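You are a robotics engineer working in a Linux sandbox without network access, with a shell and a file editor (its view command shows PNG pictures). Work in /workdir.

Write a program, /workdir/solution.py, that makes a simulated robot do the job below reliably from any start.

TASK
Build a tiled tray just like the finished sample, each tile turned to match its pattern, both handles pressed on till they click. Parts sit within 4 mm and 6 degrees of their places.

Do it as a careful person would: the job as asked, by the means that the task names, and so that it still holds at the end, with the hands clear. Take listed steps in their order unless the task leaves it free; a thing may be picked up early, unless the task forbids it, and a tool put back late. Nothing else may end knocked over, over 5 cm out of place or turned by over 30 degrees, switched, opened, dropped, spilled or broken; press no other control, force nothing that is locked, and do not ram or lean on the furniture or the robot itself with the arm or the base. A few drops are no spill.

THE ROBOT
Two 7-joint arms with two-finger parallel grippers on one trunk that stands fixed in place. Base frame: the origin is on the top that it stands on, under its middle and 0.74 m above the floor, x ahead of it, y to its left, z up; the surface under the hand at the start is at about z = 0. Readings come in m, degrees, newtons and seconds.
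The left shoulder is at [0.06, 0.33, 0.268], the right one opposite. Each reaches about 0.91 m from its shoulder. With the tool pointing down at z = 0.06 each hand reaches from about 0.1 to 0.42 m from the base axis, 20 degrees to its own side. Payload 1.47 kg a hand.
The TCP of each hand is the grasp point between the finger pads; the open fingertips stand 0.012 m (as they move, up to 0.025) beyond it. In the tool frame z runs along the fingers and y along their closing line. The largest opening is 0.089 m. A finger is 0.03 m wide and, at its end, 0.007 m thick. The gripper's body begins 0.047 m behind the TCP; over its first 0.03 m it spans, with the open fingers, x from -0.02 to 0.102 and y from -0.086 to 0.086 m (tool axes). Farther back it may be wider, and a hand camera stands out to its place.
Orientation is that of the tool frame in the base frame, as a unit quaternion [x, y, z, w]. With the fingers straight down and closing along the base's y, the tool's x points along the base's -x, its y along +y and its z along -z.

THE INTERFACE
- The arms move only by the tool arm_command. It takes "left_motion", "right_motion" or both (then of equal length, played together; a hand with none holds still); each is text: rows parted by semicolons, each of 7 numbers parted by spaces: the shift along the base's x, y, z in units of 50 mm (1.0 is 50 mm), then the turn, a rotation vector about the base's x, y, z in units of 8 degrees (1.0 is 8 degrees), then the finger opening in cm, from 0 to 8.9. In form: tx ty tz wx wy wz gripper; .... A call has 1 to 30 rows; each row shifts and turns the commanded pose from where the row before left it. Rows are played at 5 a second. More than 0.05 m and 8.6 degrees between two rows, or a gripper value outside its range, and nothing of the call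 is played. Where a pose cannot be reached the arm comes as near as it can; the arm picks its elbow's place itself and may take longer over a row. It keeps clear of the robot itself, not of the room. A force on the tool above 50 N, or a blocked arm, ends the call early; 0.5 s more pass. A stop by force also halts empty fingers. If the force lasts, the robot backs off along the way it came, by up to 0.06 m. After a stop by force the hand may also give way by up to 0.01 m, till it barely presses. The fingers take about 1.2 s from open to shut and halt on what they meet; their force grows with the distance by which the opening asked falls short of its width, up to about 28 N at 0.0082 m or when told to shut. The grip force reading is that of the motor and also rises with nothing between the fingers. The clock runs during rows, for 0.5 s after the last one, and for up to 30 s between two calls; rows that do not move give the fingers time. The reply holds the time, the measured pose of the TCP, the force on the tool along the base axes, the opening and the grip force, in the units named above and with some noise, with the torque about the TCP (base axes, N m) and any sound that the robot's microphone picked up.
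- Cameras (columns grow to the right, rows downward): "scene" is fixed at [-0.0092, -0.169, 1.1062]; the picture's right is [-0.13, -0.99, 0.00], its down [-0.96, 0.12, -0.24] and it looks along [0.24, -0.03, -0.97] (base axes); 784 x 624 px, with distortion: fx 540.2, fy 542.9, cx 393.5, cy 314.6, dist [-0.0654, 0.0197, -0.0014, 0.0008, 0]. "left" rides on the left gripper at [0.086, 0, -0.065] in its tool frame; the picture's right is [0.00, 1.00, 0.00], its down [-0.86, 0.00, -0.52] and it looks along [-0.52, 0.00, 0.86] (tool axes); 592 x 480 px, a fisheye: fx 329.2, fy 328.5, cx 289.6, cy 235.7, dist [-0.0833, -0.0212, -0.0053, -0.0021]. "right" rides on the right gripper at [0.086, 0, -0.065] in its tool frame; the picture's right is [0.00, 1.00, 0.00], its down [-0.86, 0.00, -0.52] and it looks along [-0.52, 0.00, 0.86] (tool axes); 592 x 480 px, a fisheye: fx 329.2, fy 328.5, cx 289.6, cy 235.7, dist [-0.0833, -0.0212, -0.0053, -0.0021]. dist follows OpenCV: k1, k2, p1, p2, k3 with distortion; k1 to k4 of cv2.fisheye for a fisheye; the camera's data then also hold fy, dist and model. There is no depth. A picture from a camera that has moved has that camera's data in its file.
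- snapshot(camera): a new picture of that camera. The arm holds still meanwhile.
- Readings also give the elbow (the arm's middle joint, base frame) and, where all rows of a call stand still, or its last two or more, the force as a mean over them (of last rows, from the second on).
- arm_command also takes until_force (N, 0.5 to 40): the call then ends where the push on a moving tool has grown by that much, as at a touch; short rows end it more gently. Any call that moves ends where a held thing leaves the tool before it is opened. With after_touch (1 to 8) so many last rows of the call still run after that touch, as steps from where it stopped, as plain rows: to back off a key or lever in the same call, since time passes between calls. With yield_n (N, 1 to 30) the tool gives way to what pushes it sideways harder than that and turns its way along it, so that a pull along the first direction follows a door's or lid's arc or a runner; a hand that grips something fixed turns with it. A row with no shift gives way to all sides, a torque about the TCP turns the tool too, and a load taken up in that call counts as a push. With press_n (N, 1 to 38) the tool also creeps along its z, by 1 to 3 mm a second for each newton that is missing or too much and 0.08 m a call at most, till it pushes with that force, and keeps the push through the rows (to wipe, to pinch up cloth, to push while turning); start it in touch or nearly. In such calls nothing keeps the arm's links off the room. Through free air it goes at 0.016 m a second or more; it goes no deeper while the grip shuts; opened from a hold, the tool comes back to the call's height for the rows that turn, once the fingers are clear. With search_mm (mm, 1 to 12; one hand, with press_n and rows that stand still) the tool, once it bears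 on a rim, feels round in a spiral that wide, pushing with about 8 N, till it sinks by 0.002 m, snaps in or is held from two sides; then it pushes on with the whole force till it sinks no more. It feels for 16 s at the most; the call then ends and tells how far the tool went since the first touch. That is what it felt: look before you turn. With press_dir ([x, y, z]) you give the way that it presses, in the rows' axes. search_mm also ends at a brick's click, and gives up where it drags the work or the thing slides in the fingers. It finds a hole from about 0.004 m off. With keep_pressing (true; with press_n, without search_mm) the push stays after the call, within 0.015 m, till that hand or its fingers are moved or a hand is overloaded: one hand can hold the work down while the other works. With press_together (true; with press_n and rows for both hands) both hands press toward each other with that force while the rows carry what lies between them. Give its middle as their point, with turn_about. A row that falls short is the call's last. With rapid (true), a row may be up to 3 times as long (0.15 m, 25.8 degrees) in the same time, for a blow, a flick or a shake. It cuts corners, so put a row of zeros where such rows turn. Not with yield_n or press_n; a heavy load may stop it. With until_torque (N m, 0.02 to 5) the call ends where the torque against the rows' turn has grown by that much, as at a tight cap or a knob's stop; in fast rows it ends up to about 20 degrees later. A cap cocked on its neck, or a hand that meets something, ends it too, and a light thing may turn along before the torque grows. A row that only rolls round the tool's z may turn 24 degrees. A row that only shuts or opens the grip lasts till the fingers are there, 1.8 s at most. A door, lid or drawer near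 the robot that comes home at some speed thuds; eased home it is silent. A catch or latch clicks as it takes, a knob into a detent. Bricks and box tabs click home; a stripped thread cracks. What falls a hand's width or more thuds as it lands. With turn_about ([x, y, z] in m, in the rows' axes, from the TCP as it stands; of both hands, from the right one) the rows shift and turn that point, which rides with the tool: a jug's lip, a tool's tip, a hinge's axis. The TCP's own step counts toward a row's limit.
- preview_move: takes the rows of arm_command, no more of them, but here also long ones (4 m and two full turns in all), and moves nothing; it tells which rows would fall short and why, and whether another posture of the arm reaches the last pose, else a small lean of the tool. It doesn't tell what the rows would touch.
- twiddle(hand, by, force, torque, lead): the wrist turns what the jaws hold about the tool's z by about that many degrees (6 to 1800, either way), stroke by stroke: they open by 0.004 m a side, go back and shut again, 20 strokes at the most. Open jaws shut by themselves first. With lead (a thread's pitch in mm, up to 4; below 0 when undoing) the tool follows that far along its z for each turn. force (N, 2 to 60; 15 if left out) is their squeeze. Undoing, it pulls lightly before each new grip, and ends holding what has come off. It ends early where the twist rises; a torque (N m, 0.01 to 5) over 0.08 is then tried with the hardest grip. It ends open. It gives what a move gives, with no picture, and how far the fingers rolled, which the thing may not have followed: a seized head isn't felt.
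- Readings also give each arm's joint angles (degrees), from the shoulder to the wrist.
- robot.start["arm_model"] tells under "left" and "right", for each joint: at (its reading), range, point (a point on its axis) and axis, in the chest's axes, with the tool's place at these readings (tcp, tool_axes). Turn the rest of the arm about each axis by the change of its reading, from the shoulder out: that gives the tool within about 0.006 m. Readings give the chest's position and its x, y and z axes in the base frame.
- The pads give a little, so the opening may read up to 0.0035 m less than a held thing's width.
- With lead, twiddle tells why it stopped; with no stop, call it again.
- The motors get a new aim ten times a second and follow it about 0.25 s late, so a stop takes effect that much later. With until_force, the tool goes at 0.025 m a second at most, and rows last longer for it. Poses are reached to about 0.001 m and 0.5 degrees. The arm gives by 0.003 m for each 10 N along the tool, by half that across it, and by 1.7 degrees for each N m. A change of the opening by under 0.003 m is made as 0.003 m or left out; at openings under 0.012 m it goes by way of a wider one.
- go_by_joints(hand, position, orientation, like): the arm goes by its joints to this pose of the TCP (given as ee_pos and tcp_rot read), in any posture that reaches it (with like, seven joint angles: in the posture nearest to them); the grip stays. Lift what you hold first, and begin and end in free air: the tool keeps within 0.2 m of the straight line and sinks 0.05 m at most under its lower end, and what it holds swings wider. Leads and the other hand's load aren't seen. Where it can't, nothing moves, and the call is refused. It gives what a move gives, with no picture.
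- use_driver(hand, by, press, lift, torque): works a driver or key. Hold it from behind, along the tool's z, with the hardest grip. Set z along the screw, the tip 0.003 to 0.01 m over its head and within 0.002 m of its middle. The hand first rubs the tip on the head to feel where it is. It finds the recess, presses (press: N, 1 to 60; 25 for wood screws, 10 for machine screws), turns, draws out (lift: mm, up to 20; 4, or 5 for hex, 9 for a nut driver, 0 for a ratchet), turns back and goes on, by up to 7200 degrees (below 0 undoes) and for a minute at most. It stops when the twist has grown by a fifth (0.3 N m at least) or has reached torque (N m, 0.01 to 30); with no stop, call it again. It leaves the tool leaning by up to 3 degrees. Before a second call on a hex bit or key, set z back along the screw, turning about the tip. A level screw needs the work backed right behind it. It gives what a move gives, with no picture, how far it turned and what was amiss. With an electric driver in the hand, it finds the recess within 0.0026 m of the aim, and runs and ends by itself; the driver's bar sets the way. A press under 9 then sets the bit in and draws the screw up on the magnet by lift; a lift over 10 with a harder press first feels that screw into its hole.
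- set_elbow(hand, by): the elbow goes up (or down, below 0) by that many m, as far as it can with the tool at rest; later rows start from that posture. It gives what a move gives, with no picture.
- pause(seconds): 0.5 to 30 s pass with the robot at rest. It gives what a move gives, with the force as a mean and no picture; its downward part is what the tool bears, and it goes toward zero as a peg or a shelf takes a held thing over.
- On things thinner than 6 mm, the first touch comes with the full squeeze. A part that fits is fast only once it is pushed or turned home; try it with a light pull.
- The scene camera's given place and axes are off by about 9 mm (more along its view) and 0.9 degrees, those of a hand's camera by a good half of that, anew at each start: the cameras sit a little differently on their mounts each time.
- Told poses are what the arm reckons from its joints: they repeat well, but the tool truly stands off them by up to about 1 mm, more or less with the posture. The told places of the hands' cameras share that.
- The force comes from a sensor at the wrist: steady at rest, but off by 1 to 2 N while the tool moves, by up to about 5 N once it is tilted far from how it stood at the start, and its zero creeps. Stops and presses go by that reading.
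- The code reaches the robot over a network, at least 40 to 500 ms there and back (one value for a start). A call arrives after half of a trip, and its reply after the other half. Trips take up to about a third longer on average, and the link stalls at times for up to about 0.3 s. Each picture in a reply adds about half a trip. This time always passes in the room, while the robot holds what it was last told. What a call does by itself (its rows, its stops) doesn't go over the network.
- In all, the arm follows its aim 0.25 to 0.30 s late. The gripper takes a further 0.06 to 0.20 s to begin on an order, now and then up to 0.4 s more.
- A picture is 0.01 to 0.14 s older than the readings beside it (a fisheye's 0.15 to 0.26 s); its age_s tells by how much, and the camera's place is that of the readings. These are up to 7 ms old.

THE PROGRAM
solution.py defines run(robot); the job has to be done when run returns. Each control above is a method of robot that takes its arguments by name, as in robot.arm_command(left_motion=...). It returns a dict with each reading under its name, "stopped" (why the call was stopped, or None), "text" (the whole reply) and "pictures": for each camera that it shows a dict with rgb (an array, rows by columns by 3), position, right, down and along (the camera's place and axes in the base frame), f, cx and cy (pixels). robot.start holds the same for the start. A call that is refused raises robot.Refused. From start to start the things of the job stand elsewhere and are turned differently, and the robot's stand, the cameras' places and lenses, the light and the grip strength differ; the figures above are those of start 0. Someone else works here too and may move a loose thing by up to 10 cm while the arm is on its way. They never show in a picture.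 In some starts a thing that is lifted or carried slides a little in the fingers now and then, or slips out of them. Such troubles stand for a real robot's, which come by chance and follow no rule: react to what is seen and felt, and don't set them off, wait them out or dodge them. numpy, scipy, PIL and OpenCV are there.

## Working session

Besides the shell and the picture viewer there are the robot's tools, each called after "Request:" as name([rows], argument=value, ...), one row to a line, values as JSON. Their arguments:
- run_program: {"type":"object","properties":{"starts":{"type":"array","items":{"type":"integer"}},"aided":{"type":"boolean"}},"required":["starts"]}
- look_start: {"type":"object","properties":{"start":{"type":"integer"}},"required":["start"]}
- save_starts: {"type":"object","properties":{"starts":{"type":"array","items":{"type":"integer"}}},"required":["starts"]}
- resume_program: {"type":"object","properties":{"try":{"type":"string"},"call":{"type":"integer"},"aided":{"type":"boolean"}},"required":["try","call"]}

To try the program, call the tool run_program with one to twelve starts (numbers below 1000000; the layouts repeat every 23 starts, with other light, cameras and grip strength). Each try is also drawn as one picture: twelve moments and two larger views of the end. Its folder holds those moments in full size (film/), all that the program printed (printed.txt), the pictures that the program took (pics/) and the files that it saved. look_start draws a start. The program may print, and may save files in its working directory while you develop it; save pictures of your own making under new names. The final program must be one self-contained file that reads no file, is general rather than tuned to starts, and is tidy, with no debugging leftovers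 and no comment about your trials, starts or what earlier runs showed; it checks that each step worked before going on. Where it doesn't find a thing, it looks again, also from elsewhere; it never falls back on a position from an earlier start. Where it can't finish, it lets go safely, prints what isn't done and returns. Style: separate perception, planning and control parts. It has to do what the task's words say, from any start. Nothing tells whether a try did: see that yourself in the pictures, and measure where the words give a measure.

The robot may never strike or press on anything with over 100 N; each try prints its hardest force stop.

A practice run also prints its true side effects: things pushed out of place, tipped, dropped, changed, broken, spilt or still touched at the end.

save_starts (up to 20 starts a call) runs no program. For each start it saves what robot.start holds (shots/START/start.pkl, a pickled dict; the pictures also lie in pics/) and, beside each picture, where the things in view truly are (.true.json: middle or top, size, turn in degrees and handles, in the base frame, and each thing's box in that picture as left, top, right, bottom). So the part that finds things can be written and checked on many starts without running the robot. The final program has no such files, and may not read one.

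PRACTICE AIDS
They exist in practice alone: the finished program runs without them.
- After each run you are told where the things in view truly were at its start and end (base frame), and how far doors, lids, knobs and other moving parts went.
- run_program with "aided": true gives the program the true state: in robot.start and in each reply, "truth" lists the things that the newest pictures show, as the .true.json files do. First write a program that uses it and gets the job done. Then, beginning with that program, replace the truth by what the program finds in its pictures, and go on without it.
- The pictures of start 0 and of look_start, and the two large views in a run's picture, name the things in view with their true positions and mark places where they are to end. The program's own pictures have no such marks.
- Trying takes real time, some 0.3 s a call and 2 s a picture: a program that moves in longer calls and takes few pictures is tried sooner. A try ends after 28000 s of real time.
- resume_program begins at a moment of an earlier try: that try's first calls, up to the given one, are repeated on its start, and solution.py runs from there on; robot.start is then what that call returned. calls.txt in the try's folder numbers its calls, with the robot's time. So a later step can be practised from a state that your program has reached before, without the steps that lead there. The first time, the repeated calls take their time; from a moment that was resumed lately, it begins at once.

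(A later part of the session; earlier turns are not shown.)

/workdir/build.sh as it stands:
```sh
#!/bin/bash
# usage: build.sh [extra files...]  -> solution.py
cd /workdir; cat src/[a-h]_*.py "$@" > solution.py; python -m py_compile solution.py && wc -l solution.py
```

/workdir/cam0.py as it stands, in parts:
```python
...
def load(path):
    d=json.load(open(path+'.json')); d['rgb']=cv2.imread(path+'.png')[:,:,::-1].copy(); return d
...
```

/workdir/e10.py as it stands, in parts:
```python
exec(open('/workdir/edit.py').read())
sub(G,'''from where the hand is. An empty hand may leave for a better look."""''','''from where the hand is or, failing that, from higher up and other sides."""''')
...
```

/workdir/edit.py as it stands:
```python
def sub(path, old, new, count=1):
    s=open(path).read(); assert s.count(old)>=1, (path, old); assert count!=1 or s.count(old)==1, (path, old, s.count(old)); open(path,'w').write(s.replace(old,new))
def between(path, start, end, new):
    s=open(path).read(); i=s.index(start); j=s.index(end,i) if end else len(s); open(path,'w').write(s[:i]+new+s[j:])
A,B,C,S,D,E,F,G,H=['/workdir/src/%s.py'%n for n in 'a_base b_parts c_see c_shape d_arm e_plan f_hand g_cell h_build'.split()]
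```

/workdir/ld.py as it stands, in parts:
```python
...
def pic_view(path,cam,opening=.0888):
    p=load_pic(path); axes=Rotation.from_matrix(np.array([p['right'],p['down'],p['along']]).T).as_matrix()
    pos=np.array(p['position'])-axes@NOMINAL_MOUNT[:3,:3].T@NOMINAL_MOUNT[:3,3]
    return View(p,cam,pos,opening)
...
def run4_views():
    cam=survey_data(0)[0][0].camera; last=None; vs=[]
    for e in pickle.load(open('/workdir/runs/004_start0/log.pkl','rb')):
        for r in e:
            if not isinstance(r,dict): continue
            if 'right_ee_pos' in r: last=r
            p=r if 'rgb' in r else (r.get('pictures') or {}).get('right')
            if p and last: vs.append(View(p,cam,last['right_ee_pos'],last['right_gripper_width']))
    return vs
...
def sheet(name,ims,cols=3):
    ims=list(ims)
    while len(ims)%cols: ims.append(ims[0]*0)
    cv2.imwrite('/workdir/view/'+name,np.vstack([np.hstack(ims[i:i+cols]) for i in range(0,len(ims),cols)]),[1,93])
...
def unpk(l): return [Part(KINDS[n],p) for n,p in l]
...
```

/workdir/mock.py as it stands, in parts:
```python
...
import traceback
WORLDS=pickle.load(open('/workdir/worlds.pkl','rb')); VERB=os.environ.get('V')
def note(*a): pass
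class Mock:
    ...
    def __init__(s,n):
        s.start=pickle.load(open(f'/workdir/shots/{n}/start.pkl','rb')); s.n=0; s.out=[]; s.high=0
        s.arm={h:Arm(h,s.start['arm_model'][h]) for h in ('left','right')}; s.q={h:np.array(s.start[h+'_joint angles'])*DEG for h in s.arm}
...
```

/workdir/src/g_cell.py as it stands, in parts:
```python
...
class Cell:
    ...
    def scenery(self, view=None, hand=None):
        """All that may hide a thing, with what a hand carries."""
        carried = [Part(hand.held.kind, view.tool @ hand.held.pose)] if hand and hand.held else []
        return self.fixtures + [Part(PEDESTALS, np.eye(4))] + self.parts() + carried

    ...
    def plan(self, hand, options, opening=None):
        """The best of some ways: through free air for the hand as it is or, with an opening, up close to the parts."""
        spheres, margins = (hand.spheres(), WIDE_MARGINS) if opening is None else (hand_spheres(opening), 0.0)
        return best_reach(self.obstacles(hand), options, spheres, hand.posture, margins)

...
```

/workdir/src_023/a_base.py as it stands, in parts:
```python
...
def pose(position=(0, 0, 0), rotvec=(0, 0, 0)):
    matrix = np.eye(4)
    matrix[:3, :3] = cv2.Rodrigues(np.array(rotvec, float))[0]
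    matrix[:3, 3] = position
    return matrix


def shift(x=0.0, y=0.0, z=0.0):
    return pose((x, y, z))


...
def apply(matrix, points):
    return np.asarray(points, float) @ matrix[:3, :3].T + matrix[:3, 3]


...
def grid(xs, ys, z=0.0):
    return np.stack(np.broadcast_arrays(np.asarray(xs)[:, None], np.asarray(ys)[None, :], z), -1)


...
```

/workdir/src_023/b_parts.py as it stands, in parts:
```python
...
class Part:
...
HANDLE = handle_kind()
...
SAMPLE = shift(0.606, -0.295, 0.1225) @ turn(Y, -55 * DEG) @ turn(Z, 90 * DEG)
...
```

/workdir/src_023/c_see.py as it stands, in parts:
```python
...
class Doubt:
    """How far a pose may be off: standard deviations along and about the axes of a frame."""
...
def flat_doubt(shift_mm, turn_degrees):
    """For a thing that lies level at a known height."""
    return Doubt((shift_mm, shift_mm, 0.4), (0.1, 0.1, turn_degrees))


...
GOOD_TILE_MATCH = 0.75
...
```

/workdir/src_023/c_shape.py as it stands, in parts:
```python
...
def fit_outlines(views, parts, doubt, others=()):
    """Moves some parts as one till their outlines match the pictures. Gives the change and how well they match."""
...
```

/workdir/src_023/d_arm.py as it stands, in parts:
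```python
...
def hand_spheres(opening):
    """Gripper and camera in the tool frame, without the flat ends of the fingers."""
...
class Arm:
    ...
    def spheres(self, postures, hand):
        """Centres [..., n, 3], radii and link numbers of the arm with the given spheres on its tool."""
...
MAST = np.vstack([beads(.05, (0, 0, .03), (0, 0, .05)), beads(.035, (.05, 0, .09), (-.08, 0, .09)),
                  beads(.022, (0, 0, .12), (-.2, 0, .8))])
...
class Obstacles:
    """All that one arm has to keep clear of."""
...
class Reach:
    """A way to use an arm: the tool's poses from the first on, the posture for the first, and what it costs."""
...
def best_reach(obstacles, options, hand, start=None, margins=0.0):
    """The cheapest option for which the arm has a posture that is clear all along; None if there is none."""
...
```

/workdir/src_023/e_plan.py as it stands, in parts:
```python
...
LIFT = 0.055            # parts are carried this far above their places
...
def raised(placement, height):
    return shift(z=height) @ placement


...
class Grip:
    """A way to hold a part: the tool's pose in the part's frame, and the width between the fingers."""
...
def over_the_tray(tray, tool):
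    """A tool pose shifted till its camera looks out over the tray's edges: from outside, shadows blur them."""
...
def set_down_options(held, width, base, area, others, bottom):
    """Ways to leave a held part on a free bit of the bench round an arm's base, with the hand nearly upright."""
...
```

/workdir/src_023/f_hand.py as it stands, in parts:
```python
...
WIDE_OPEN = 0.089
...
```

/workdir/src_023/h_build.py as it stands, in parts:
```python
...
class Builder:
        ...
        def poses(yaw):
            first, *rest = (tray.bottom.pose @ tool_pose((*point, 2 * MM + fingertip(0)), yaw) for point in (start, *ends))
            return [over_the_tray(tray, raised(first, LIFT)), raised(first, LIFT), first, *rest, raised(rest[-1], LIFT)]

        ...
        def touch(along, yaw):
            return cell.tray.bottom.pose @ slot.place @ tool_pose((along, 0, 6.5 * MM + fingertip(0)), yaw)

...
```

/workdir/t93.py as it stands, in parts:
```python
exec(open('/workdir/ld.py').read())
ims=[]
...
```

```bash
cd /workdir; ls runs/023_start90 shots | head -60; cat > t94.py <<'E'
exec(open('/workdir/ld.py').read())
W=pickle.load(open('worlds.pkl','rb')); ims=[]
for n in range(23):
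    ry=unpk(W[n])[0].pose[1,3]; st=pickle.load(open(f'shots/{n}/start.pkl','rb')); p=st['pictures']['scene']
    P=apply(shift(y=ry)@SAMPLE,grid(np.linspace(-.15,.15,240),np.linspace(-.12,.12,192),.009)).reshape(-1,3)
    R=np.array([p['right'],p['down'],p['along']]); L=(P-p['position'])@R.T
    uv,_=cv2.projectPoints(L,np.zeros(3),np.zeros(3),np.array([[p['f'],0,p['cx']],[0,p['fy'],p['cy']],[0,0,1.]]),np.array(p['dist'],float))
    im=cv2.remap(np.ascontiguousarray(p['rgb'][...,::-1]),np.float32(uv.reshape(240,192,2)),None,cv2.INTER_CUBIC).transpose(1,0,2)[::-1].copy()
    cv2.putText(im,str(n),(3,14),0,.5,(0,255,0),1); ims.append(im)
sheet('a.jpg',ims,6)
E
python t94.py
```

```text
runs/023_start90:
calls.txt
film
film.png
fits.pkl
log.pkl
pics
printed.txt
solution.py
trace.txt

shots:
0
1
10
11
12
13
14
15
16
17
18
19
2
20
21
22
3
4
5
6
7
8
9
```

View /workdir/view/a.jpg

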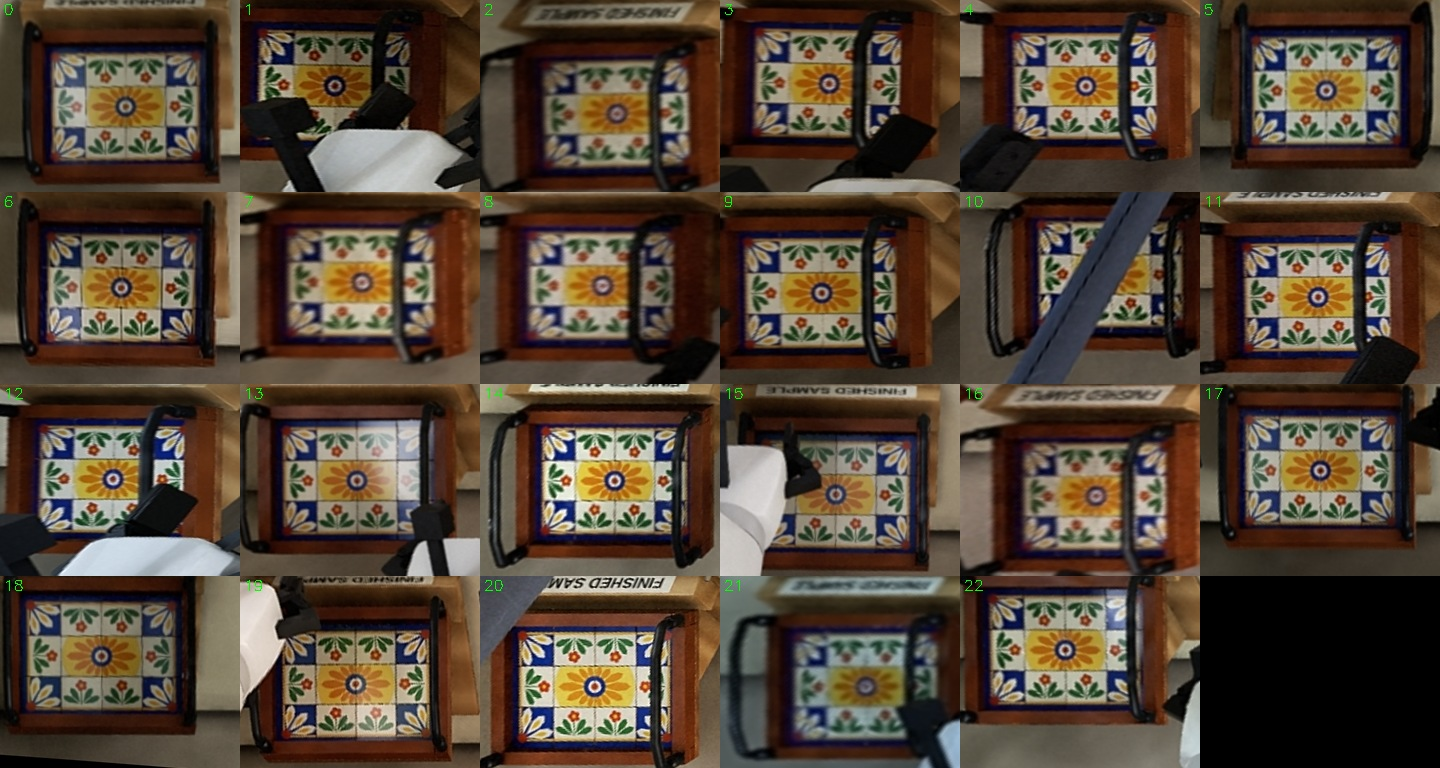

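```bash
cd /workdir; awk 'length>130{print FILENAME":"FNR": "$0}' src/*.py
```

```text
src/b_parts.py:72:     solids = [(part.pose @ solid.frame, solid.half) for part in parts for solid in (part.kind.solids if pins else part.kind.plain)]
src/c_shape.py:186:         *(np.linspace(3 * MM - half, half - 3 * MM, int(half / 0.007) + 2) for half in solid.half)))) for solid in part.kind.plain])
src/c_shape.py:204:     return any(box_gaps(core_of(part), *boxes_of(group, pins=False)).min() < -depth for group, depth in ((exact, 0), (rough, 0.012)) if group)
src/e_plan.py:121:             families.append([Grip(roll, yaw, pitch, np.clip(best + aside, -0.05, 0.05), -depth * MM, 11 * MM, cost + (9 - depth) / 3)
src/g_cell.py:55:             routes = (plan_route(self.obstacles(hand), hand.posture, posture, hand.spheres(), margins, self.refused, bool(hand.held))
src/g_cell.py:74:             reach = best_reach(Obstacles(hand.arm, self.fixtures, [], (MAST[:, :3], MAST[:, 3])), options, hand_spheres(WIDE_OPEN))
src/g_cell.py:204:                 change, match = fit_outlines(views, [Part(part.kind, jump @ part.pose) for part in woodwork], flat_doubt(4, 2.5), others)
src/g_cell.py:233:         doubt = Doubt((1.5, 1.5, 1.5), (1, 1, 2)) if slot.kind in TILES else Doubt((.5, .5, 2 if slot.kind is HANDLE else .3), (.2, .2, .2))
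src/h_build.py:88:         options = set_down_options(hand.held, hand.held_width, taker.arm.base, cell.area, [*cell.scenery(), *reserved], cell.tray.bottom)
src/h_build.py:174:             option.poses = [over_the_tray(tray, option.poses[0]), *option.poses, goal @ option.in_tray, raised(goal @ option.in_tray, LIFT)]
src/h_build.py:351:             unseen = [slot for slot, (tile, match) in fits.items() if match < GOOD_TILE_MATCH or not slot.holds(cell.tray.local(tile))]
src/h_build.py:438:         reach = self.plan(hand, [Reach([over_the_tray(cell.tray, tool), tool, touch(0, yaw)], yaw=yaw) for yaw, tool in above.items()], 0)
```

```bash
cd /workdir; cat > e11.py <<'E'
exec(open('/workdir/edit.py').read())
sub(B,'''solid.half) for part in parts for solid in (part.kind.solids if pins''','''solid.half)
              for part in parts for solid in (part.kind.solids if pins''')
sub(S,'''for half in solid.half)))) for solid in part.kind.plain])''','''for half in solid.half))))
        for solid in part.kind.plain])''')
sub(S,'''.min() < -depth for group, depth in''','''.min() < -depth
               for group, depth in''')
sub(E,'''            families.append([Grip(roll, yaw, pitch, np.clip(best + aside, -0.05, 0.05), -depth''','''            along = np.clip(best + aside, -0.05, 0.05)
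            families.append([Grip(roll, yaw, pitch, along, -depth''')
sub(G,'''hand.spheres(), margins, self.refused, bool(hand.held))
                      for margins''','''hand.spheres(), margins, self.refused,
                                 bool(hand.held)) for margins''')
sub(G,'''            reach = best_reach(Obstacles(hand.arm, self.fixtures, [], (MAST[:, :3], MAST[:, 3])), options, hand_spheres(WIDE_OPEN))''',
'''            obstacles = Obstacles(hand.arm, self.fixtures, [], (MAST[:, :3], MAST[:, 3]))
            reach = best_reach(obstacles, options, hand_spheres(WIDE_OPEN))''')
sub(G,'''                change, match = fit_outlines(views, [Part(part.kind, jump @ part.pose) for part in woodwork], flat_doubt(4, 2.5), others)''',
'''                jumped = [Part(part.kind, jump @ part.pose) for part in woodwork]
                change, match = fit_outlines(views, jumped, flat_doubt(4, 2.5), others)''')
sub(G,'''        doubt = Doubt((1.5, 1.5, 1.5), (1, 1, 2)) if slot.kind in TILES else Doubt((.5, .5, 2 if slot.kind is HANDLE else .3), (.2, .2, .2))''',
'''        on_pins = Doubt((.5, .5, 2 if slot.kind is HANDLE else .3), (.2, .2, .2))
        doubt = Doubt((1.5, 1.5, 1.5), (1, 1, 2)) if slot.kind in TILES else on_pins''')
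sub(H,'''        options = set_down_options(hand.held, hand.held_width, taker.arm.base, cell.area, [*cell.scenery(), *reserved], cell.tray.bottom)''',
'''        others = [*cell.scenery(), *reserved]
        options = set_down_options(hand.held, hand.held_width, taker.arm.base, cell.area, others, cell.tray.bottom)''')
sub(H,'''            option.poses = [over_the_tray(tray, option.poses[0]), *option.poses, goal @ option.in_tray, raised(goal @ option.in_tray, LIFT)]''',
'''            arrival = goal @ option.in_tray
            option.poses = [over_the_tray(tray, option.poses[0]), *option.poses, arrival, raised(arrival, LIFT)]''')
sub(H,'''in fits.items() if match < GOOD_TILE_MATCH or not''','''in fits.items()
                      if match < GOOD_TILE_MATCH or not''')
sub(H,'''        reach = self.plan(hand, [Reach([over_the_tray(cell.tray, tool), tool, touch(0, yaw)], yaw=yaw) for yaw, tool in above.items()], 0)''',
'''        options = [Reach([over_the_tray(cell.tray, tool), tool, touch(0, yaw)], yaw=yaw) for yaw, tool in above.items()]
        reach = self.plan(hand, options, 0)''')
E
python e11.py; timeout 200 python mock.py 18 1 | cut -c1-200; ./build.sh dev.py; rm -rf src_024; cp -r src src_024
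```

```text
18 ry -0.06 cal7 l l v SLIDE[  7. -12.] SLIDE[ 1. -4.] l c b b c c b b c b f f b > > > s > > > s h <> <> h <> <> P P | calls 455 high 0.26 36s
 1 ry 0.25 cal7 l SLIDE[-6.  3.] l C cal7 B B C C B B C B/14 F F B/14 v B > > > s > > > s h/3 <> <> h/3 <> <> P P | calls 440 high 0.29 36s
2559 solution.py
```

Request:
run_program(starts=[70,71,72,74,76,78,79,81,82,83,86,87])

```text
start 70: the program ran to its end; ended at 1234 s after 642 calls; force stops 0; side effects: none; picture: runs/024_start70/film.png
truly, at the start (base frame, m): tray bottom middle [0.355, -0.088, 0.02], turned -154.0 degrees; corner tile middle [0.285, 0.248, 0.013], turned -87.0 degrees; border tile middle [0.201, 0.243, 0.013], turned 1.0 degrees; border tile middle [0.455, 0.252, 0.013], turned 178.0 degrees; corner tile middle [0.45, 0.333, 0.013], turned -1.0 degrees; border tile middle [0.37, 0.335, 0.013], turned -91.0 degrees; flower tile middle [0.285, 0.161, 0.013], turned 0.0 degrees; flower tile middle [0.366, 0.254, 0.013], turned 3.0 degrees; border tile middle [0.203, 0.34, 0.013], turned -90.0 degrees; corner tile middle [0.291, 0.335, 0.013], turned -1.0 degrees; border tile middle [0.201, 0.16, 0.013], turned 103.0 degrees; border tile middle [0.455, 0.161, 0.013], turned -177.0 degrees; corner tile middle [0.363, 0.157, 0.013], turned -3.0 degrees; long rail middle [0.357, -0.344, 0.01], turned -1.0 degrees; short rail middle [0.217, -0.427, 0.01], turned 1.0 degrees; long rail middle [0.261, -0.266, 0.01], turned 0.0 degrees
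truly, at the end (base frame, m): tray bottom middle [0.295, -0.058, 0.02], turned -128.0 degrees; corner tile middle [0.291, -0.148, 0.013], turned 143.0 degrees; border tile middle [0.25, -0.116, 0.013], turned 142.0 degrees; border tile middle [0.321, -0.108, 0.013], turned -127.0 degrees; corner tile middle [0.299, 0.033, 0.013], turned -37.0 degrees; border tile middle [0.269, -0.006, 0.013], turned 53.0 degrees; flower tile middle [0.311, -0.036, 0.013], turned -128.0 degrees; flower tile middle [0.281, -0.076, 0.013], turned 52.0 degrees; border tile middle [0.341, 0.003, 0.013], turned -38.0 degrees; corner tile middle [0.382, -0.029, 0.013], turned -127.0 degrees; border tile middle [0.352, -0.069, 0.013], turned -127.0 degrees; border tile middle [0.239, -0.046, 0.013], turned 53.0 degrees; corner tile middle [0.208, -0.086, 0.013], turned 53.0 degrees; long rail middle [0.228, -0.006, 0.018], turned 52.0 degrees; short rail middle [0.228, -0.144, 0.018], turned -37.0 degrees; long rail middle [0.362, -0.109, 0.018], turned -128.0 degrees
#275 Setback: a flower tile is not in the left hand
#549 Setback: a handle is not in the right hand
#642 The tray is finished.
#642 cpu 151 pics 129

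start 71: the program ran to its end; ended at 1281 s after 743 calls; force stops 0; side effects: none; picture: runs/024_start71/film.png
truly, at the start (base frame, m): tray bottom middle [0.355, -0.062, 0.02], turned -162.0 degrees; corner tile middle [0.285, 0.248, 0.013], turned -87.0 degrees; border tile middle [0.2, 0.248, 0.013], turned -4.0 degrees; border tile middle [0.464, 0.243, 0.013], turned 177.0 degrees; corner tile middle [0.459, 0.333, 0.013], turned -5.0 degrees; border tile middle [0.37, 0.335, 0.013], turned -91.0 degrees; flower tile middle [0.285, 0.161, 0.013], turned 0.0 degrees; flower tile middle [0.37, 0.248, 0.013], turned 3.0 degrees; border tile middle [0.203, 0.342, 0.013], turned -94.0 degrees; corner tile middle [0.285, 0.335, 0.013], turned 1.0 degrees; border tile middle [0.197, 0.164, 0.013], turned 97.0 degrees; border tile middle [0.454, 0.16, 0.013], turned -171.0 degrees; corner tile middle [0.37, 0.161, 0.013], turned 3.0 degrees; long rail middle [0.334, -0.242, 0.01], turned -2.0 degrees; short rail middle [0.317, -0.328, 0.01], turned -2.0 degrees; long rail middle [0.365, -0.288, 0.01], turned 1.0 degrees
truly, at the end (base frame, m): tray bottom middle [0.294, -0.047, 0.02], turned -126.0 degrees; corner tile middle [0.292, -0.139, 0.013], turned 144.0 degrees; border tile middle [0.25, -0.108, 0.013], turned 144.0 degrees; border tile middle [0.321, -0.098, 0.013], turned -126.0 degrees; corner tile middle [0.296, 0.043, 0.013], turned -36.0 degrees; border tile middle [0.267, 0.002, 0.013], turned 54.0 degrees; flower tile middle [0.309, -0.027, 0.013], turned -126.0 degrees; flower tile middle [0.28, -0.067, 0.013], turned 54.0 degrees; border tile middle [0.339, 0.014, 0.013], turned -36.0 degrees; corner tile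 middle [0.38, -0.017, 0.013], turned -126.0 degrees; border tile middle [0.351, -0.058, 0.013], turned -126.0 degrees; border tile middle [0.237, -0.038, 0.013], turned 54.0 degrees; corner tile middle [0.208, -0.079, 0.013], turned 54.0 degrees; long rail middle [0.363, -0.097, 0.018], turned 54.0 degrees; short rail middle [0.23, -0.137, 0.018], turned -36.0 degrees; long rail middle [0.226, 0.002, 0.018], turned 54.0 degrees
#128 Setback: the long rail does not find its pin
#212 Setback: the long rail does not find its pin
#743 The tray is finished.
#743 cpu 168 pics 132

start 72: the program ran to its end; ended at 2166 s after 1079 calls; force stops 0; side effects: none; picture: runs/024_start72/film.png
truly, at the start (base frame, m): tray bottom middle [0.248, -0.037, 0.02], turned -101.0 degrees; corner tile middle [0.285, 0.248, 0.013], turned -87.0 degrees; border tile middle [0.195, 0.25, 0.013], turned 3.0 degrees; border tile middle [0.459, 0.252, 0.013], turned -177.0 degrees; corner tile middle [0.457, 0.329, 0.013], turned 0.0 degrees; border tile middle [0.37, 0.335, 0.013], turned -91.0 degrees; flower tile middle [0.286, 0.165, 0.013], turned 3.0 degrees; flower tile middle [0.37, 0.248, 0.013], turned 3.0 degrees; border tile middle [0.2, 0.331, 0.013], turned -85.0 degrees; corner tile middle [0.285, 0.335, 0.013], turned 1.0 degrees; border tile middle [0.194, 0.156, 0.013], turned 96.0 degrees; border tile middle [0.455, 0.161, 0.013], turned -177.0 degrees; corner tile middle [0.37, 0.161, 0.013], turned 3.0 degrees; long rail middle [0.286, -0.215, 0.01], turned -5.0 degrees; short rail middle [0.275, -0.326, 0.01], turned 1.0 degrees; long rail middle [0.345, -0.275, 0.01], turned -8.0 degrees
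truly, at the end (base frame, m): tray bottom middle [0.286, -0.022, 0.02], turned -100.0 degrees; corner tile middle [0.323, -0.104, 0.013], turned 170.0 degrees; border tile middle [0.271, -0.095, 0.013], turned 170.0 degrees; border tile middle [0.332, -0.055, 0.013], turned -100.0 degrees; corner tile middle [0.249, 0.062, 0.013], turned -10.0 degrees; border tile middle [0.341, -0.005, 0.013], turned -100.0 degrees; flower tile middle [0.282, -0.046, 0.013], turned 80.0 degrees; flower tile middle [0.29, 0.003, 0.013], turned -100.0 degrees; border tile middle [0.299, 0.052, 0.013], turned -10.0 degrees; corner tile middle [0.35, 0.044, 0.013], turned -100.0 degrees; border tile middle [0.24, 0.013, 0.013], turned 80.0 degrees; border tile middle [0.231, -0.037, 0.013], turned 80.0 degrees; corner tile middle [0.222, -0.086, 0.013], turned 80.0 degrees; long rail middle [0.369, -0.037, 0.018], turned 80.0 degrees; short rail middle [0.305, 0.086, 0.018], turned 169.0 degrees; long rail middle [0.202, -0.007, 0.018], turned 80.0 degrees
#42 Setback: a long rail is not in the right hand
#105 Setback: could not see: long rail
#155 Setback: a long rail is not in the right hand
#327 Setback: a corner tile is not in the left hand
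#429 Setback: a corner tile is not in the left hand
#527 Setback: a border tile is not in the left hand
#622 Setback: a flower tile is not in the left hand
#654 Setback: a flower tile is not in the left hand
#688 Setback: a flower tile is not in the left hand
#729 Setback: a flower tile is not in the left hand
#1079 The tray is finished.
#1079 cpu 780 pics 253

start 74: the program ran to its end; ended at 1705 s after 749 calls; force stops 0; side effects: none; picture: runs/024_start74/film.png
truly, at the start (base frame, m): tray bottom middle [0.352, -0.254, 0.02], turned 4.0 degrees; corner tile middle [0.285, 0.048, 0.013], turned -87.0 degrees; border tile middle [0.2, 0.048, 0.013], turned -4.0 degrees; border tile middle [0.463, 0.047, 0.013], turned -179.0 degrees; corner tile middle [0.455, 0.135, 0.013], turned -2.0 degrees; border tile middle [0.37, 0.135, 0.013], turned -91.0 degrees; flower tile middle [0.285, -0.039, 0.013], turned 0.0 degrees; flower tile middle [0.37, 0.042, 0.013], turned 4.0 degrees; border tile middle [0.208, 0.134, 0.013], turned -92.0 degrees; corner tile middle [0.289, 0.134, 0.013], turned 3.0 degrees; border tile middle [0.198, -0.033, 0.013], turned 97.0 degrees; border tile middle [0.462, -0.039, 0.013], turned 179.0 degrees; corner tile middle [0.37, -0.039, 0.013], turned 3.0 degrees; long rail middle [0.271, -0.423, 0.01], turned 5.0 degrees; short rail middle [0.46, -0.505, 0.01], turned -174.0 degrees; long rail middle [0.139, -0.502, 0.01], turned 3.0 degrees
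truly, at the end (base frame, m): tray bottom middle [0.364, -0.206, 0.02], turned -90.0 degrees; corner tile middle [0.414, -0.111, 0.013], turned -90.0 degrees; border tile middle [0.2, 0.048, 0.013], turned -4.0 degrees; border tile middle [0.319, -0.168, 0.013], turned 103.0 degrees; corner tile middle [0.455, 0.135, 0.013], turned -2.0 degrees; border tile middle [0.37, 0.135, 0.013], turned -91.0 degrees; flower tile middle [0.285, -0.039, 0.013], turned 0.0 degrees; flower tile middle [0.37, 0.042, 0.013], turned 4.0 degrees; border tile middle [0.208, 0.134, 0.013], turned -92.0 degrees; corner tile middle [0.312, -0.111, 0.013], turned 0.0 degrees; border tile middle [0.416, -0.174, 0.013], turned -90.0 degrees; border tile middle [0.416, -0.238, 0.013], turned -90.0 degrees; corner tile middle [0.417, -0.303, 0.013], turned -180.0 degrees; long rail middle [0.449, -0.206, 0.018], turned 90.0 degrees; short rail middle [0.46, -0.505, 0.01], turned -174.0 degrees; long rail middle [0.28, -0.207, 0.018], turned 91.0 degrees
#104 Setback: the long rail finds no pin under it
#179 Setback: a corner tile is not in the right hand
#224 Setback: a border tile is not in the right hand
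#256 Setback: a corner tile is not in the right hand
#328 Setback: a corner tile is not in the right hand
#404 Setback: a border tile is not in the right hand
#427 Setback: no hand can take a border tile
#447 Setback: no hand can take a border tile
#467 Setback: no hand can take a border tile
#487 Setback: no hand can take a border tile
#507 Setback: no hand can take a border tile
#527 Setback: no hand can take a border tile
#547 Setback: no hand can take a border tile
#567 Setback: no hand can take a border tile
#587 Setback: no hand can take a border tile
#607 Setback: no hand can take a border tile
#627 Setback: no hand can take a border tile
#647 Setback: no hand can take a border tile
#667 Setback: no hand can take a border tile
#687 Setback: no hand can take a border tile
#707 Setback: no hand can take a border tile
#727 Setback: no hand can take a border tile
#747 Setback: no hand can take a border tile
#749 Not done: a border tile is not mounted
Not done: a border tile is not mounted
Not done: a corner tile is not mounted
Not done: a border tile is not mounted
Not done: a flower tile is not mounted
Not done: a flower tile is not mounted
Not done: a border tile is not mounted
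Not done: a short rail is not mounted
Not done: a short rail is not mounted
Not done: a handle is not mounted
Not done: a handle is not mounted
Not done: a corner tile is 19 mm and 1 degrees off its place
Not done: a border tile is 6 mm and 0 degrees off its place
Not done: a border tile is 7 mm and 0 degrees off its place
Not done: a corner tile is 21 mm and 0 degrees off its place
Not done: a corner tile is 20 mm and 0 degrees off its place
#749 cpu 551 pics 278

start 76: the program ran to its end; ended at 1206 s after 652 calls; force stops 0; side effects: none; picture: runs/024_start76/film.png
truly, at the start (base frame, m): tray bottom middle [0.278, 0.057, 0.02], turned -142.0 degrees; corner tile middle [0.283, 0.352, 0.013], turned -88.0 degrees; border tile middle [0.2, 0.348, 0.013], turned -4.0 degrees; border tile middle [0.455, 0.348, 0.013], turned -180.0 degrees; corner tile middle [0.455, 0.435, 0.013], turned -2.0 degrees; border tile middle [0.369, 0.437, 0.013], turned -88.0 degrees; flower tile middle [0.285, 0.261, 0.013], turned 0.0 degrees; flower tile middle [0.37, 0.348, 0.013], turned 3.0 degrees; border tile middle [0.203, 0.431, 0.013], turned -92.0 degrees; corner tile middle [0.285, 0.435, 0.013], turned 1.0 degrees; border tile middle [0.195, 0.268, 0.013], turned 85.0 degrees; border tile middle [0.45, 0.267, 0.013], turned -178.0 degrees; corner tile middle [0.365, 0.261, 0.013], turned -1.0 degrees; long rail middle [0.32, -0.121, 0.01], turned -5.0 degrees; short rail middle [0.217, -0.229, 0.01], turned 168.0 degrees; long rail middle [0.274, -0.173, 0.01], turned -179.0 degrees
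truly, at the end (base frame, m): tray bottom middle [0.307, 0.041, 0.02], turned -116.0 degrees; corner tile middle [0.386, 0.087, 0.013], turned -116.0 degrees; border tile middle [0.273, -0.026, 0.013], turned 154.0 degrees; border tile middle [0.342, -0.004, 0.013], turned -116.0 degrees; corner tile middle [0.293, 0.131, 0.013], turned -26.0 degrees; border tile middle [0.249, 0.041, 0.013], turned 64.0 degrees; flower tile middle [0.318, 0.063, 0.013], turned -116.0 degrees; flower tile middle [0.294, 0.019, 0.013], turned 64.0 degrees; border tile middle [0.364, 0.041, 0.013], turned -116.0 degrees; corner tile middle [0.321, -0.049, 0.013], turned 154.0 degrees; border tile middle [0.338, 0.109, 0.013], turned -26.0 degrees; border tile middle [0.271, 0.086, 0.013], turned 64.0 degrees; corner tile middle [0.228, -0.004, 0.013], turned 64.0 degrees; long rail middle [0.23, 0.077, 0.018], turned 64.0 degrees; short rail middle [0.259, -0.058, 0.018], turned -26.0 degrees; long rail middle [0.383, 0.004, 0.018], turned 64.0 degrees
#478 Setback: the short rail does not find its pin
#652 The tray is finished.
#652 cpu 189 pics 125

start 78: the program ran to its end; ended at 1469 s after 752 calls; force stops 0; side effects: none; picture: runs/024_start78/film.png
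truly, at the start (base frame, m): tray bottom middle [0.32, -0.028, 0.02], turned -108.0 degrees; corner tile middle [0.285, 0.248, 0.013], turned -87.0 degrees; border tile middle [0.2, 0.243, 0.013], turned -8.0 degrees; border tile middle [0.461, 0.247, 0.013], turned -172.0 degrees; corner tile middle [0.455, 0.328, 0.013], turned -1.0 degrees; border tile middle [0.37, 0.335, 0.013], turned -91.0 degrees; flower tile middle [0.285, 0.162, 0.013], turned 2.0 degrees; flower tile middle [0.37, 0.248, 0.013], turned 3.0 degrees; border tile middle [0.198, 0.337, 0.013], turned -94.0 degrees; corner tile middle [0.287, 0.337, 0.013], turned 0.0 degrees; border tile middle [0.205, 0.16, 0.013], turned 88.0 degrees; border tile middle [0.452, 0.163, 0.013], turned -178.0 degrees; corner tile middle [0.37, 0.161, 0.013], turned 3.0 degrees; long rail middle [0.327, -0.211, 0.01], turned -3.0 degrees; short rail middle [0.51, -0.324, 0.01], turned -171.0 degrees; long rail middle [0.363, -0.266, 0.01], turned 177.0 degrees
truly, at the end (base frame, m): tray bottom middle [0.317, -0.032, 0.02], turned -108.0 degrees; corner tile middle [0.292, 0.055, 0.013], turned -19.0 degrees; border tile middle [0.294, -0.103, 0.013], turned 162.0 degrees; border tile middle [0.276, 0.007, 0.013], turned 71.0 degrees; corner tile middle [0.342, -0.119, 0.013], turned 162.0 degrees; border tile middle [0.358, -0.071, 0.013], turned -108.0 degrees; flower tile middle [0.325, -0.008, 0.013], turned -108.0 degrees; flower tile middle [0.31, -0.056, 0.013], turned 72.0 degrees; border tile middle [0.341, 0.039, 0.013], turned -18.0 degrees; corner tile middle [0.39, 0.023, 0.013], turned -108.0 degrees; border tile middle [0.374, -0.024, 0.013], turned -108.0 degrees; border tile middle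 [0.26, -0.04, 0.013], turned 71.0 degrees; corner tile middle [0.245, -0.088, 0.013], turned 71.0 degrees; long rail middle [0.398, -0.059, 0.018], turned -108.0 degrees; short rail middle [0.352, 0.072, 0.018], turned 162.0 degrees; long rail middle [0.237, -0.006, 0.018], turned -108.0 degrees
#77 Setback: the long rail does not go down on its pins
#364 Setback: a flower tile is not in the left hand
#620 Setback: a handle is not in the right hand
#752 The tray is finished.
#752 cpu 302 pics 157

start 79: the program ran to its end; ended at 976 s after 512 calls; force stops 0; side effects: none; picture: runs/024_start79/film.png
truly, at the start (base frame, m): tray bottom middle [0.37, -0.492, 0.02], turned -137.0 degrees; corner tile middle [0.285, -0.152, 0.013], turned -87.0 degrees; border tile middle [0.209, -0.145, 0.013], turned -6.0 degrees; border tile middle [0.459, -0.154, 0.013], turned -173.0 degrees; corner tile middle [0.455, -0.065, 0.013], turned -2.0 degrees; border tile middle [0.372, -0.068, 0.013], turned -94.0 degrees; flower tile middle [0.285, -0.239, 0.013], turned 0.0 degrees; flower tile middle [0.37, -0.148, 0.013], turned 4.0 degrees; border tile middle [0.202, -0.064, 0.013], turned -95.0 degrees; corner tile middle [0.287, -0.064, 0.013], turned -1.0 degrees; border tile middle [0.2, -0.239, 0.013], turned 93.0 degrees; border tile middle [0.45, -0.241, 0.013], turned 177.0 degrees; corner tile middle [0.37, -0.239, 0.013], turned 3.0 degrees; long rail middle [0.122, -0.568, 0.01], turned -79.0 degrees; short rail middle [0.29, -0.723, 0.01], turned 177.0 degrees; long rail middle [0.344, -0.673, 0.01], turned -3.0 degrees
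truly, at the end (base frame, m): tray bottom middle [0.288, -0.533, 0.02], turned -136.0 degrees; corner tile middle [0.306, -0.444, 0.013], turned -46.0 degrees; border tile middle [0.343, -0.552, 0.013], turned -136.0 degrees; border tile middle [0.234, -0.513, 0.013], turned 44.0 degrees; corner tile middle [0.27, -0.622, 0.013], turned 134.0 degrees; border tile middle [0.27, -0.478, 0.013], turned 44.0 degrees; flower tile middle [0.307, -0.516, 0.013], turned -136.0 degrees; flower tile middle [0.271, -0.55, 0.013], turned 44.0 degrees; border tile middle [0.306, -0.587, 0.013], turned -136.0 degrees; corner tile middle [0.379, -0.518, 0.013], turned -136.0 degrees; border tile middle [0.342, -0.48, 0.013], turned -46.0 degrees; border tile middle [0.234, -0.584, 0.013], turned 134.0 degrees; corner tile middle [0.198, -0.548, 0.013], turned 44.0 degrees; long rail middle [0.347, -0.594, 0.018], turned -136.0 degrees; short rail middle [0.367, -0.457, 0.018], turned -46.0 degrees; long rail middle [0.229, -0.472, 0.018], turned 44.0 degrees
#512 The tray is finished.
#512 cpu 84 pics 94

start 81: the program ran to its end; ended at 1290 s after 604 calls; force stops 0; side effects: none; picture: runs/024_start81/film.png
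truly, at the start (base frame, m): tray bottom middle [0.297, -0.049, 0.02], turned -141.0 degrees; corner tile middle [0.285, 0.248, 0.013], turned -87.0 degrees; border tile middle [0.2, 0.248, 0.013], turned -4.0 degrees; border tile middle [0.455, 0.248, 0.013], turned -180.0 degrees; corner tile middle [0.457, 0.336, 0.013], turned -1.0 degrees; border tile middle [0.37, 0.335, 0.013], turned -91.0 degrees; flower tile middle [0.285, 0.161, 0.013], turned 0.0 degrees; flower tile middle [0.37, 0.248, 0.013], turned 3.0 degrees; border tile middle [0.205, 0.34, 0.013], turned -93.0 degrees; corner tile middle [0.288, 0.341, 0.013], turned 0.0 degrees; border tile middle [0.199, 0.159, 0.013], turned 89.0 degrees; border tile middle [0.455, 0.161, 0.013], turned -177.0 degrees; corner tile middle [0.371, 0.16, 0.013], turned 6.0 degrees; long rail middle [0.318, -0.224, 0.01], turned 0.0 degrees; short rail middle [0.303, -0.36, 0.01], turned 1.0 degrees; long rail middle [0.326, -0.289, 0.01], turned -177.0 degrees
truly, at the end (base frame, m): tray bottom middle [0.296, -0.049, 0.02], turned -124.0 degrees; corner tile middle [0.295, 0.043, 0.013], turned -34.0 degrees; border tile middle [0.256, -0.112, 0.013], turned 147.0 degrees; border tile middle [0.24, -0.041, 0.013], turned 56.0 degrees; corner tile middle [0.297, -0.14, 0.013], turned 147.0 degrees; border tile middle [0.326, -0.099, 0.013], turned -123.0 degrees; flower tile middle [0.31, -0.028, 0.013], turned -123.0 degrees; flower tile middle [0.283, -0.07, 0.013], turned 57.0 degrees; border tile middle [0.338, 0.013, 0.013], turned -33.0 degrees; corner tile middle [0.381, -0.015, 0.013], turned -123.0 degrees; border tile middle [0.353, -0.057, 0.013], turned -123.0 degrees; border tile middle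 [0.268, 0.001, 0.013], turned 56.0 degrees; corner tile middle [0.213, -0.082, 0.013], turned 56.0 degrees; long rail middle [0.367, -0.096, 0.018], turned 56.0 degrees; short rail middle [0.236, -0.14, 0.018], turned -34.0 degrees; long rail middle [0.226, -0.002, 0.018], turned -124.0 degrees
#80 Setback: the fingers do not get all the way down
#604 The tray is finished.
#604 cpu 143 pics 118

start 82: the program ran to its end; ended at 1219 s after 568 calls; force stops 0; side effects: none; picture: runs/024_start82/film.png
truly, at the start (base frame, m): tray bottom middle [0.297, -0.243, 0.02], turned 157.0 degrees; corner tile middle [0.285, 0.048, 0.013], turned -87.0 degrees; border tile middle [0.203, 0.052, 0.013], turned -9.0 degrees; border tile middle [0.455, 0.048, 0.013], turned -180.0 degrees; corner tile middle [0.455, 0.135, 0.013], turned -2.0 degrees; border tile middle [0.366, 0.132, 0.013], turned -91.0 degrees; flower tile middle [0.285, -0.039, 0.013], turned 0.0 degrees; flower tile middle [0.369, 0.044, 0.013], turned 5.0 degrees; border tile middle [0.201, 0.139, 0.013], turned -97.0 degrees; corner tile middle [0.285, 0.135, 0.013], turned 1.0 degrees; border tile middle [0.199, -0.038, 0.013], turned 91.0 degrees; border tile middle [0.455, -0.039, 0.013], turned -177.0 degrees; corner tile middle [0.37, -0.039, 0.013], turned 3.0 degrees; long rail middle [0.172, -0.436, 0.01], turned -166.0 degrees; short rail middle [0.3, -0.509, 0.01], turned 175.0 degrees; long rail middle [0.296, -0.67, 0.01], turned -179.0 degrees
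truly, at the end (base frame, m): tray bottom middle [0.353, -0.257, 0.02], turned 94.0 degrees; corner tile middle [0.296, -0.186, 0.013], turned 4.0 degrees; border tile middle [0.3, -0.235, 0.013], turned 94.0 degrees; border tile middle [0.403, -0.226, 0.013], turned -86.0 degrees; corner tile middle [0.399, -0.176, 0.013], turned -86.0 degrees; border tile middle [0.359, -0.33, 0.013], turned -175.0 degrees; flower tile middle [0.356, -0.281, 0.013], turned 95.0 degrees; flower tile middle [0.352, -0.231, 0.013], turned -85.0 degrees; border tile middle [0.347, -0.181, 0.013], turned 5.0 degrees; corner tile middle [0.41, -0.326, 0.013], turned -176.0 degrees; border tile middle [0.303, -0.286, 0.013], turned 94.0 degrees; border tile middle [0.406, -0.276, 0.013], turned -86.0 degrees; corner tile middle [0.307, -0.335, 0.013], turned 94.0 degrees; long rail middle [0.268, -0.263, 0.018], turned -86.0 degrees; short rail middle [0.345, -0.147, 0.018], turned -175.0 degrees; long rail middle [0.438, -0.25, 0.018], turned 94.0 degrees
#427 Setback: a handle is no longer where it was
#568 The tray is finished.
#568 cpu 115 pics 107

start 83: the program ran to its end; ended at 1587 s after 873 calls; force stops 0; side effects: none; picture: runs/024_start83/film.png
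truly, at the start (base frame, m): tray bottom middle [0.321, -0.205, 0.02], turned -7.0 degrees; corner tile middle [0.285, 0.048, 0.013], turned -87.0 degrees; border tile middle [0.2, 0.048, 0.013], turned -4.0 degrees; border tile middle [0.457, 0.049, 0.013], turned 177.0 degrees; corner tile middle [0.455, 0.135, 0.013], turned -2.0 degrees; border tile middle [0.37, 0.135, 0.013], turned -91.0 degrees; flower tile middle [0.285, -0.039, 0.013], turned 0.0 degrees; flower tile middle [0.37, 0.048, 0.013], turned 3.0 degrees; border tile middle [0.2, 0.135, 0.013], turned -93.0 degrees; corner tile middle [0.285, 0.135, 0.013], turned 1.0 degrees; border tile middle [0.2, -0.039, 0.013], turned 93.0 degrees; border tile middle [0.448, -0.035, 0.013], turned -180.0 degrees; corner tile middle [0.37, -0.043, 0.013], turned 7.0 degrees; long rail middle [0.294, -0.349, 0.01], turned 6.0 degrees; short rail middle [0.17, -0.51, 0.01], turned -152.0 degrees; long rail middle [0.271, -0.412, 0.01], turned 7.0 degrees
truly, at the end (base frame, m): tray bottom middle [0.357, -0.208, 0.02], turned -86.0 degrees; corner tile middle [0.301, -0.136, 0.013], turned 4.0 degrees; border tile middle [0.352, -0.133, 0.013], turned 4.0 degrees; border tile middle [0.407, -0.179, 0.013], turned -86.0 degrees; corner tile middle [0.404, -0.129, 0.013], turned -86.0 degrees; border tile middle [0.362, -0.282, 0.013], turned -176.0 degrees; flower tile middle [0.355, -0.183, 0.013], turned -86.0 degrees; flower tile middle [0.358, -0.233, 0.013], turned 94.0 degrees; border tile middle [0.304, -0.186, 0.013], turned 94.0 degrees; corner tile middle [0.413, -0.279, 0.013], turned -176.0 degrees; border tile middle [0.307, -0.236, 0.013], turned 94.0 degrees; border tile middle [0.41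, -0.229, 0.013], turned -86.0 degrees; corner tile middle [0.31, -0.286, 0.013], turned 94.0 degrees; long rail middle [0.272, -0.214, 0.018], turned -86.0 degrees; short rail middle [0.363, -0.318, 0.018], turned 4.0 degrees; long rail middle [0.442, -0.203, 0.018], turned 94.0 degrees
#225 Setback: a corner tile is not in the right hand
#322 Setback: a corner tile is not in the right hand
#552 Setback: a short rail is not in the right hand
#655 Setback: the short rail does not find its pin
#779 Setback: a handle is not in the right hand
#873 The tray is finished.
#873 cpu 282 pics 171

start 86: the program ran to its end; ended at 1492 s after 911 calls; force stops 0; side effects: none; picture: runs/024_start86/film.png
truly, at the start (base frame, m): tray bottom middle [0.31, -0.201, 0.02], turned 172.0 degrees; corner tile middle [0.285, 0.05, 0.013], turned -85.0 degrees; border tile middle [0.203, 0.044, 0.013], turned -8.0 degrees; border tile middle [0.459, 0.048, 0.013], turned -178.0 degrees; corner tile middle [0.455, 0.135, 0.013], turned -2.0 degrees; border tile middle [0.364, 0.134, 0.013], turned -89.0 degrees; flower tile middle [0.285, -0.039, 0.013], turned 0.0 degrees; flower tile middle [0.366, 0.047, 0.013], turned 4.0 degrees; border tile middle [0.2, 0.135, 0.013], turned -93.0 degrees; corner tile middle [0.284, 0.134, 0.013], turned 4.0 degrees; border tile middle [0.2, -0.039, 0.013], turned 93.0 degrees; border tile middle [0.455, -0.039, 0.013], turned -177.0 degrees; corner tile middle [0.37, -0.039, 0.013], turned 3.0 degrees; long rail middle [0.379, -0.356, 0.01], turned -4.0 degrees; short rail middle [0.265, -0.551, 0.01], turned -19.0 degrees; long rail middle [0.21, -0.442, 0.01], turned -23.0 degrees
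truly, at the end (base frame, m): tray bottom middle [0.357, -0.242, 0.02], turned 92.0 degrees; corner tile middle [0.309, -0.319, 0.013], turned 92.0 degrees; border tile middle [0.408, -0.214, 0.013], turned -88.0 degrees; border tile middle [0.41, -0.264, 0.013], turned -88.0 degrees; corner tile middle [0.406, -0.164, 0.013], turned -88.0 degrees; border tile middle [0.361, -0.316, 0.013], turned -177.0 degrees; flower tile middle [0.358, -0.266, 0.013], turned 93.0 degrees; flower tile middle [0.355, -0.216, 0.013], turned -87.0 degrees; border tile middle [0.355, -0.166, 0.013], turned 3.0 degrees; corner tile middle [0.412, -0.314, 0.013], turned -178.0 degrees; border tile middle [0.306, -0.269, 0.013], turned 92.0 degrees; border tile middle [0.304, -0.219, 0.013], turned 92.0 degrees; corner tile middle [0.303, -0.169, 0.013], turned 2.0 degrees; long rail middle [0.442, -0.238, 0.018], turned -88.0 degrees; short rail middle [0.352, -0.132, 0.018], turned 2.0 degrees; long rail middle [0.272, -0.245, 0.018], turned 92.0 degrees
#227 Setback: a border tile is not in the right hand
#442 Setback: the short rail does not find its pin
#500 Setback: a short rail is not in the right hand
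#795 Setback: the handle does not find its pin
#831 Setback: a handle is not in the right hand
#911 The tray is finished.
#911 cpu 195 pics 170

start 87: the program ran to its end; ended at 1050 s after 570 calls; force stops 0; side effects: none; picture: runs/024_start87/film.png
truly, at the start (base frame, m): tray bottom middle [0.273, -0.29, 0.02], turned -178.0 degrees; corner tile middle [0.285, -0.052, 0.013], turned -87.0 degrees; border tile middle [0.2, -0.052, 0.013], turned -4.0 degrees; border tile middle [0.455, -0.052, 0.013], turned -180.0 degrees; corner tile middle [0.463, 0.032, 0.013], turned 1.0 degrees; border tile middle [0.37, 0.035, 0.013], turned -91.0 degrees; flower tile middle [0.285, -0.139, 0.013], turned 0.0 degrees; flower tile middle [0.37, -0.052, 0.013], turned 3.0 degrees; border tile middle [0.2, 0.035, 0.013], turned -92.0 degrees; corner tile middle [0.285, 0.035, 0.013], turned 1.0 degrees; border tile middle [0.198, -0.139, 0.013], turned 101.0 degrees; border tile middle [0.447, -0.132, 0.013], turned -177.0 degrees; corner tile middle [0.37, -0.139, 0.013], turned 3.0 degrees; long rail middle [0.398, -0.443, 0.01], turned 4.0 degrees; short rail middle [0.282, -0.625, 0.01], turned -1.0 degrees; long rail middle [0.213, -0.538, 0.01], turned -22.0 degrees
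truly, at the end (base frame, m): tray bottom middle [0.351, -0.472, 0.02], turned -98.0 degrees; corner tile middle [0.29, -0.54, 0.013], turned 82.0 degrees; border tile middle [0.303, -0.441, 0.013], turned 82.0 degrees; border tile middle [0.34, -0.545, 0.013], turned 172.0 degrees; corner tile middle [0.392, -0.553, 0.013], turned 172.0 degrees; border tile middle [0.398, -0.503, 0.013], turned -98.0 degrees; flower tile middle [0.347, -0.496, 0.013], turned 82.0 degrees; flower tile middle [0.353, -0.446, 0.013], turned -98.0 degrees; border tile middle [0.36, -0.396, 0.013], turned -8.0 degrees; corner tile middle [0.411, -0.404, 0.013], turned -98.0 degrees; border tile middle [0.405, -0.454, 0.013], turned -98.0 degrees; border tile middle [0.296, -0.49, 0.013], turned 82.0 degrees; corner tile middle [0.309, -0.391, 0.013], turned -8.0 degrees; long rail middle [0.435, -0.483, 0.018], turned 82.0 degrees; short rail middle [0.336, -0.581, 0.018], turned -8.0 degrees; long rail middle [0.266, -0.461, 0.018], turned 82.0 degrees
#570 The tray is finished.
#570 cpu 93 pics 100
```

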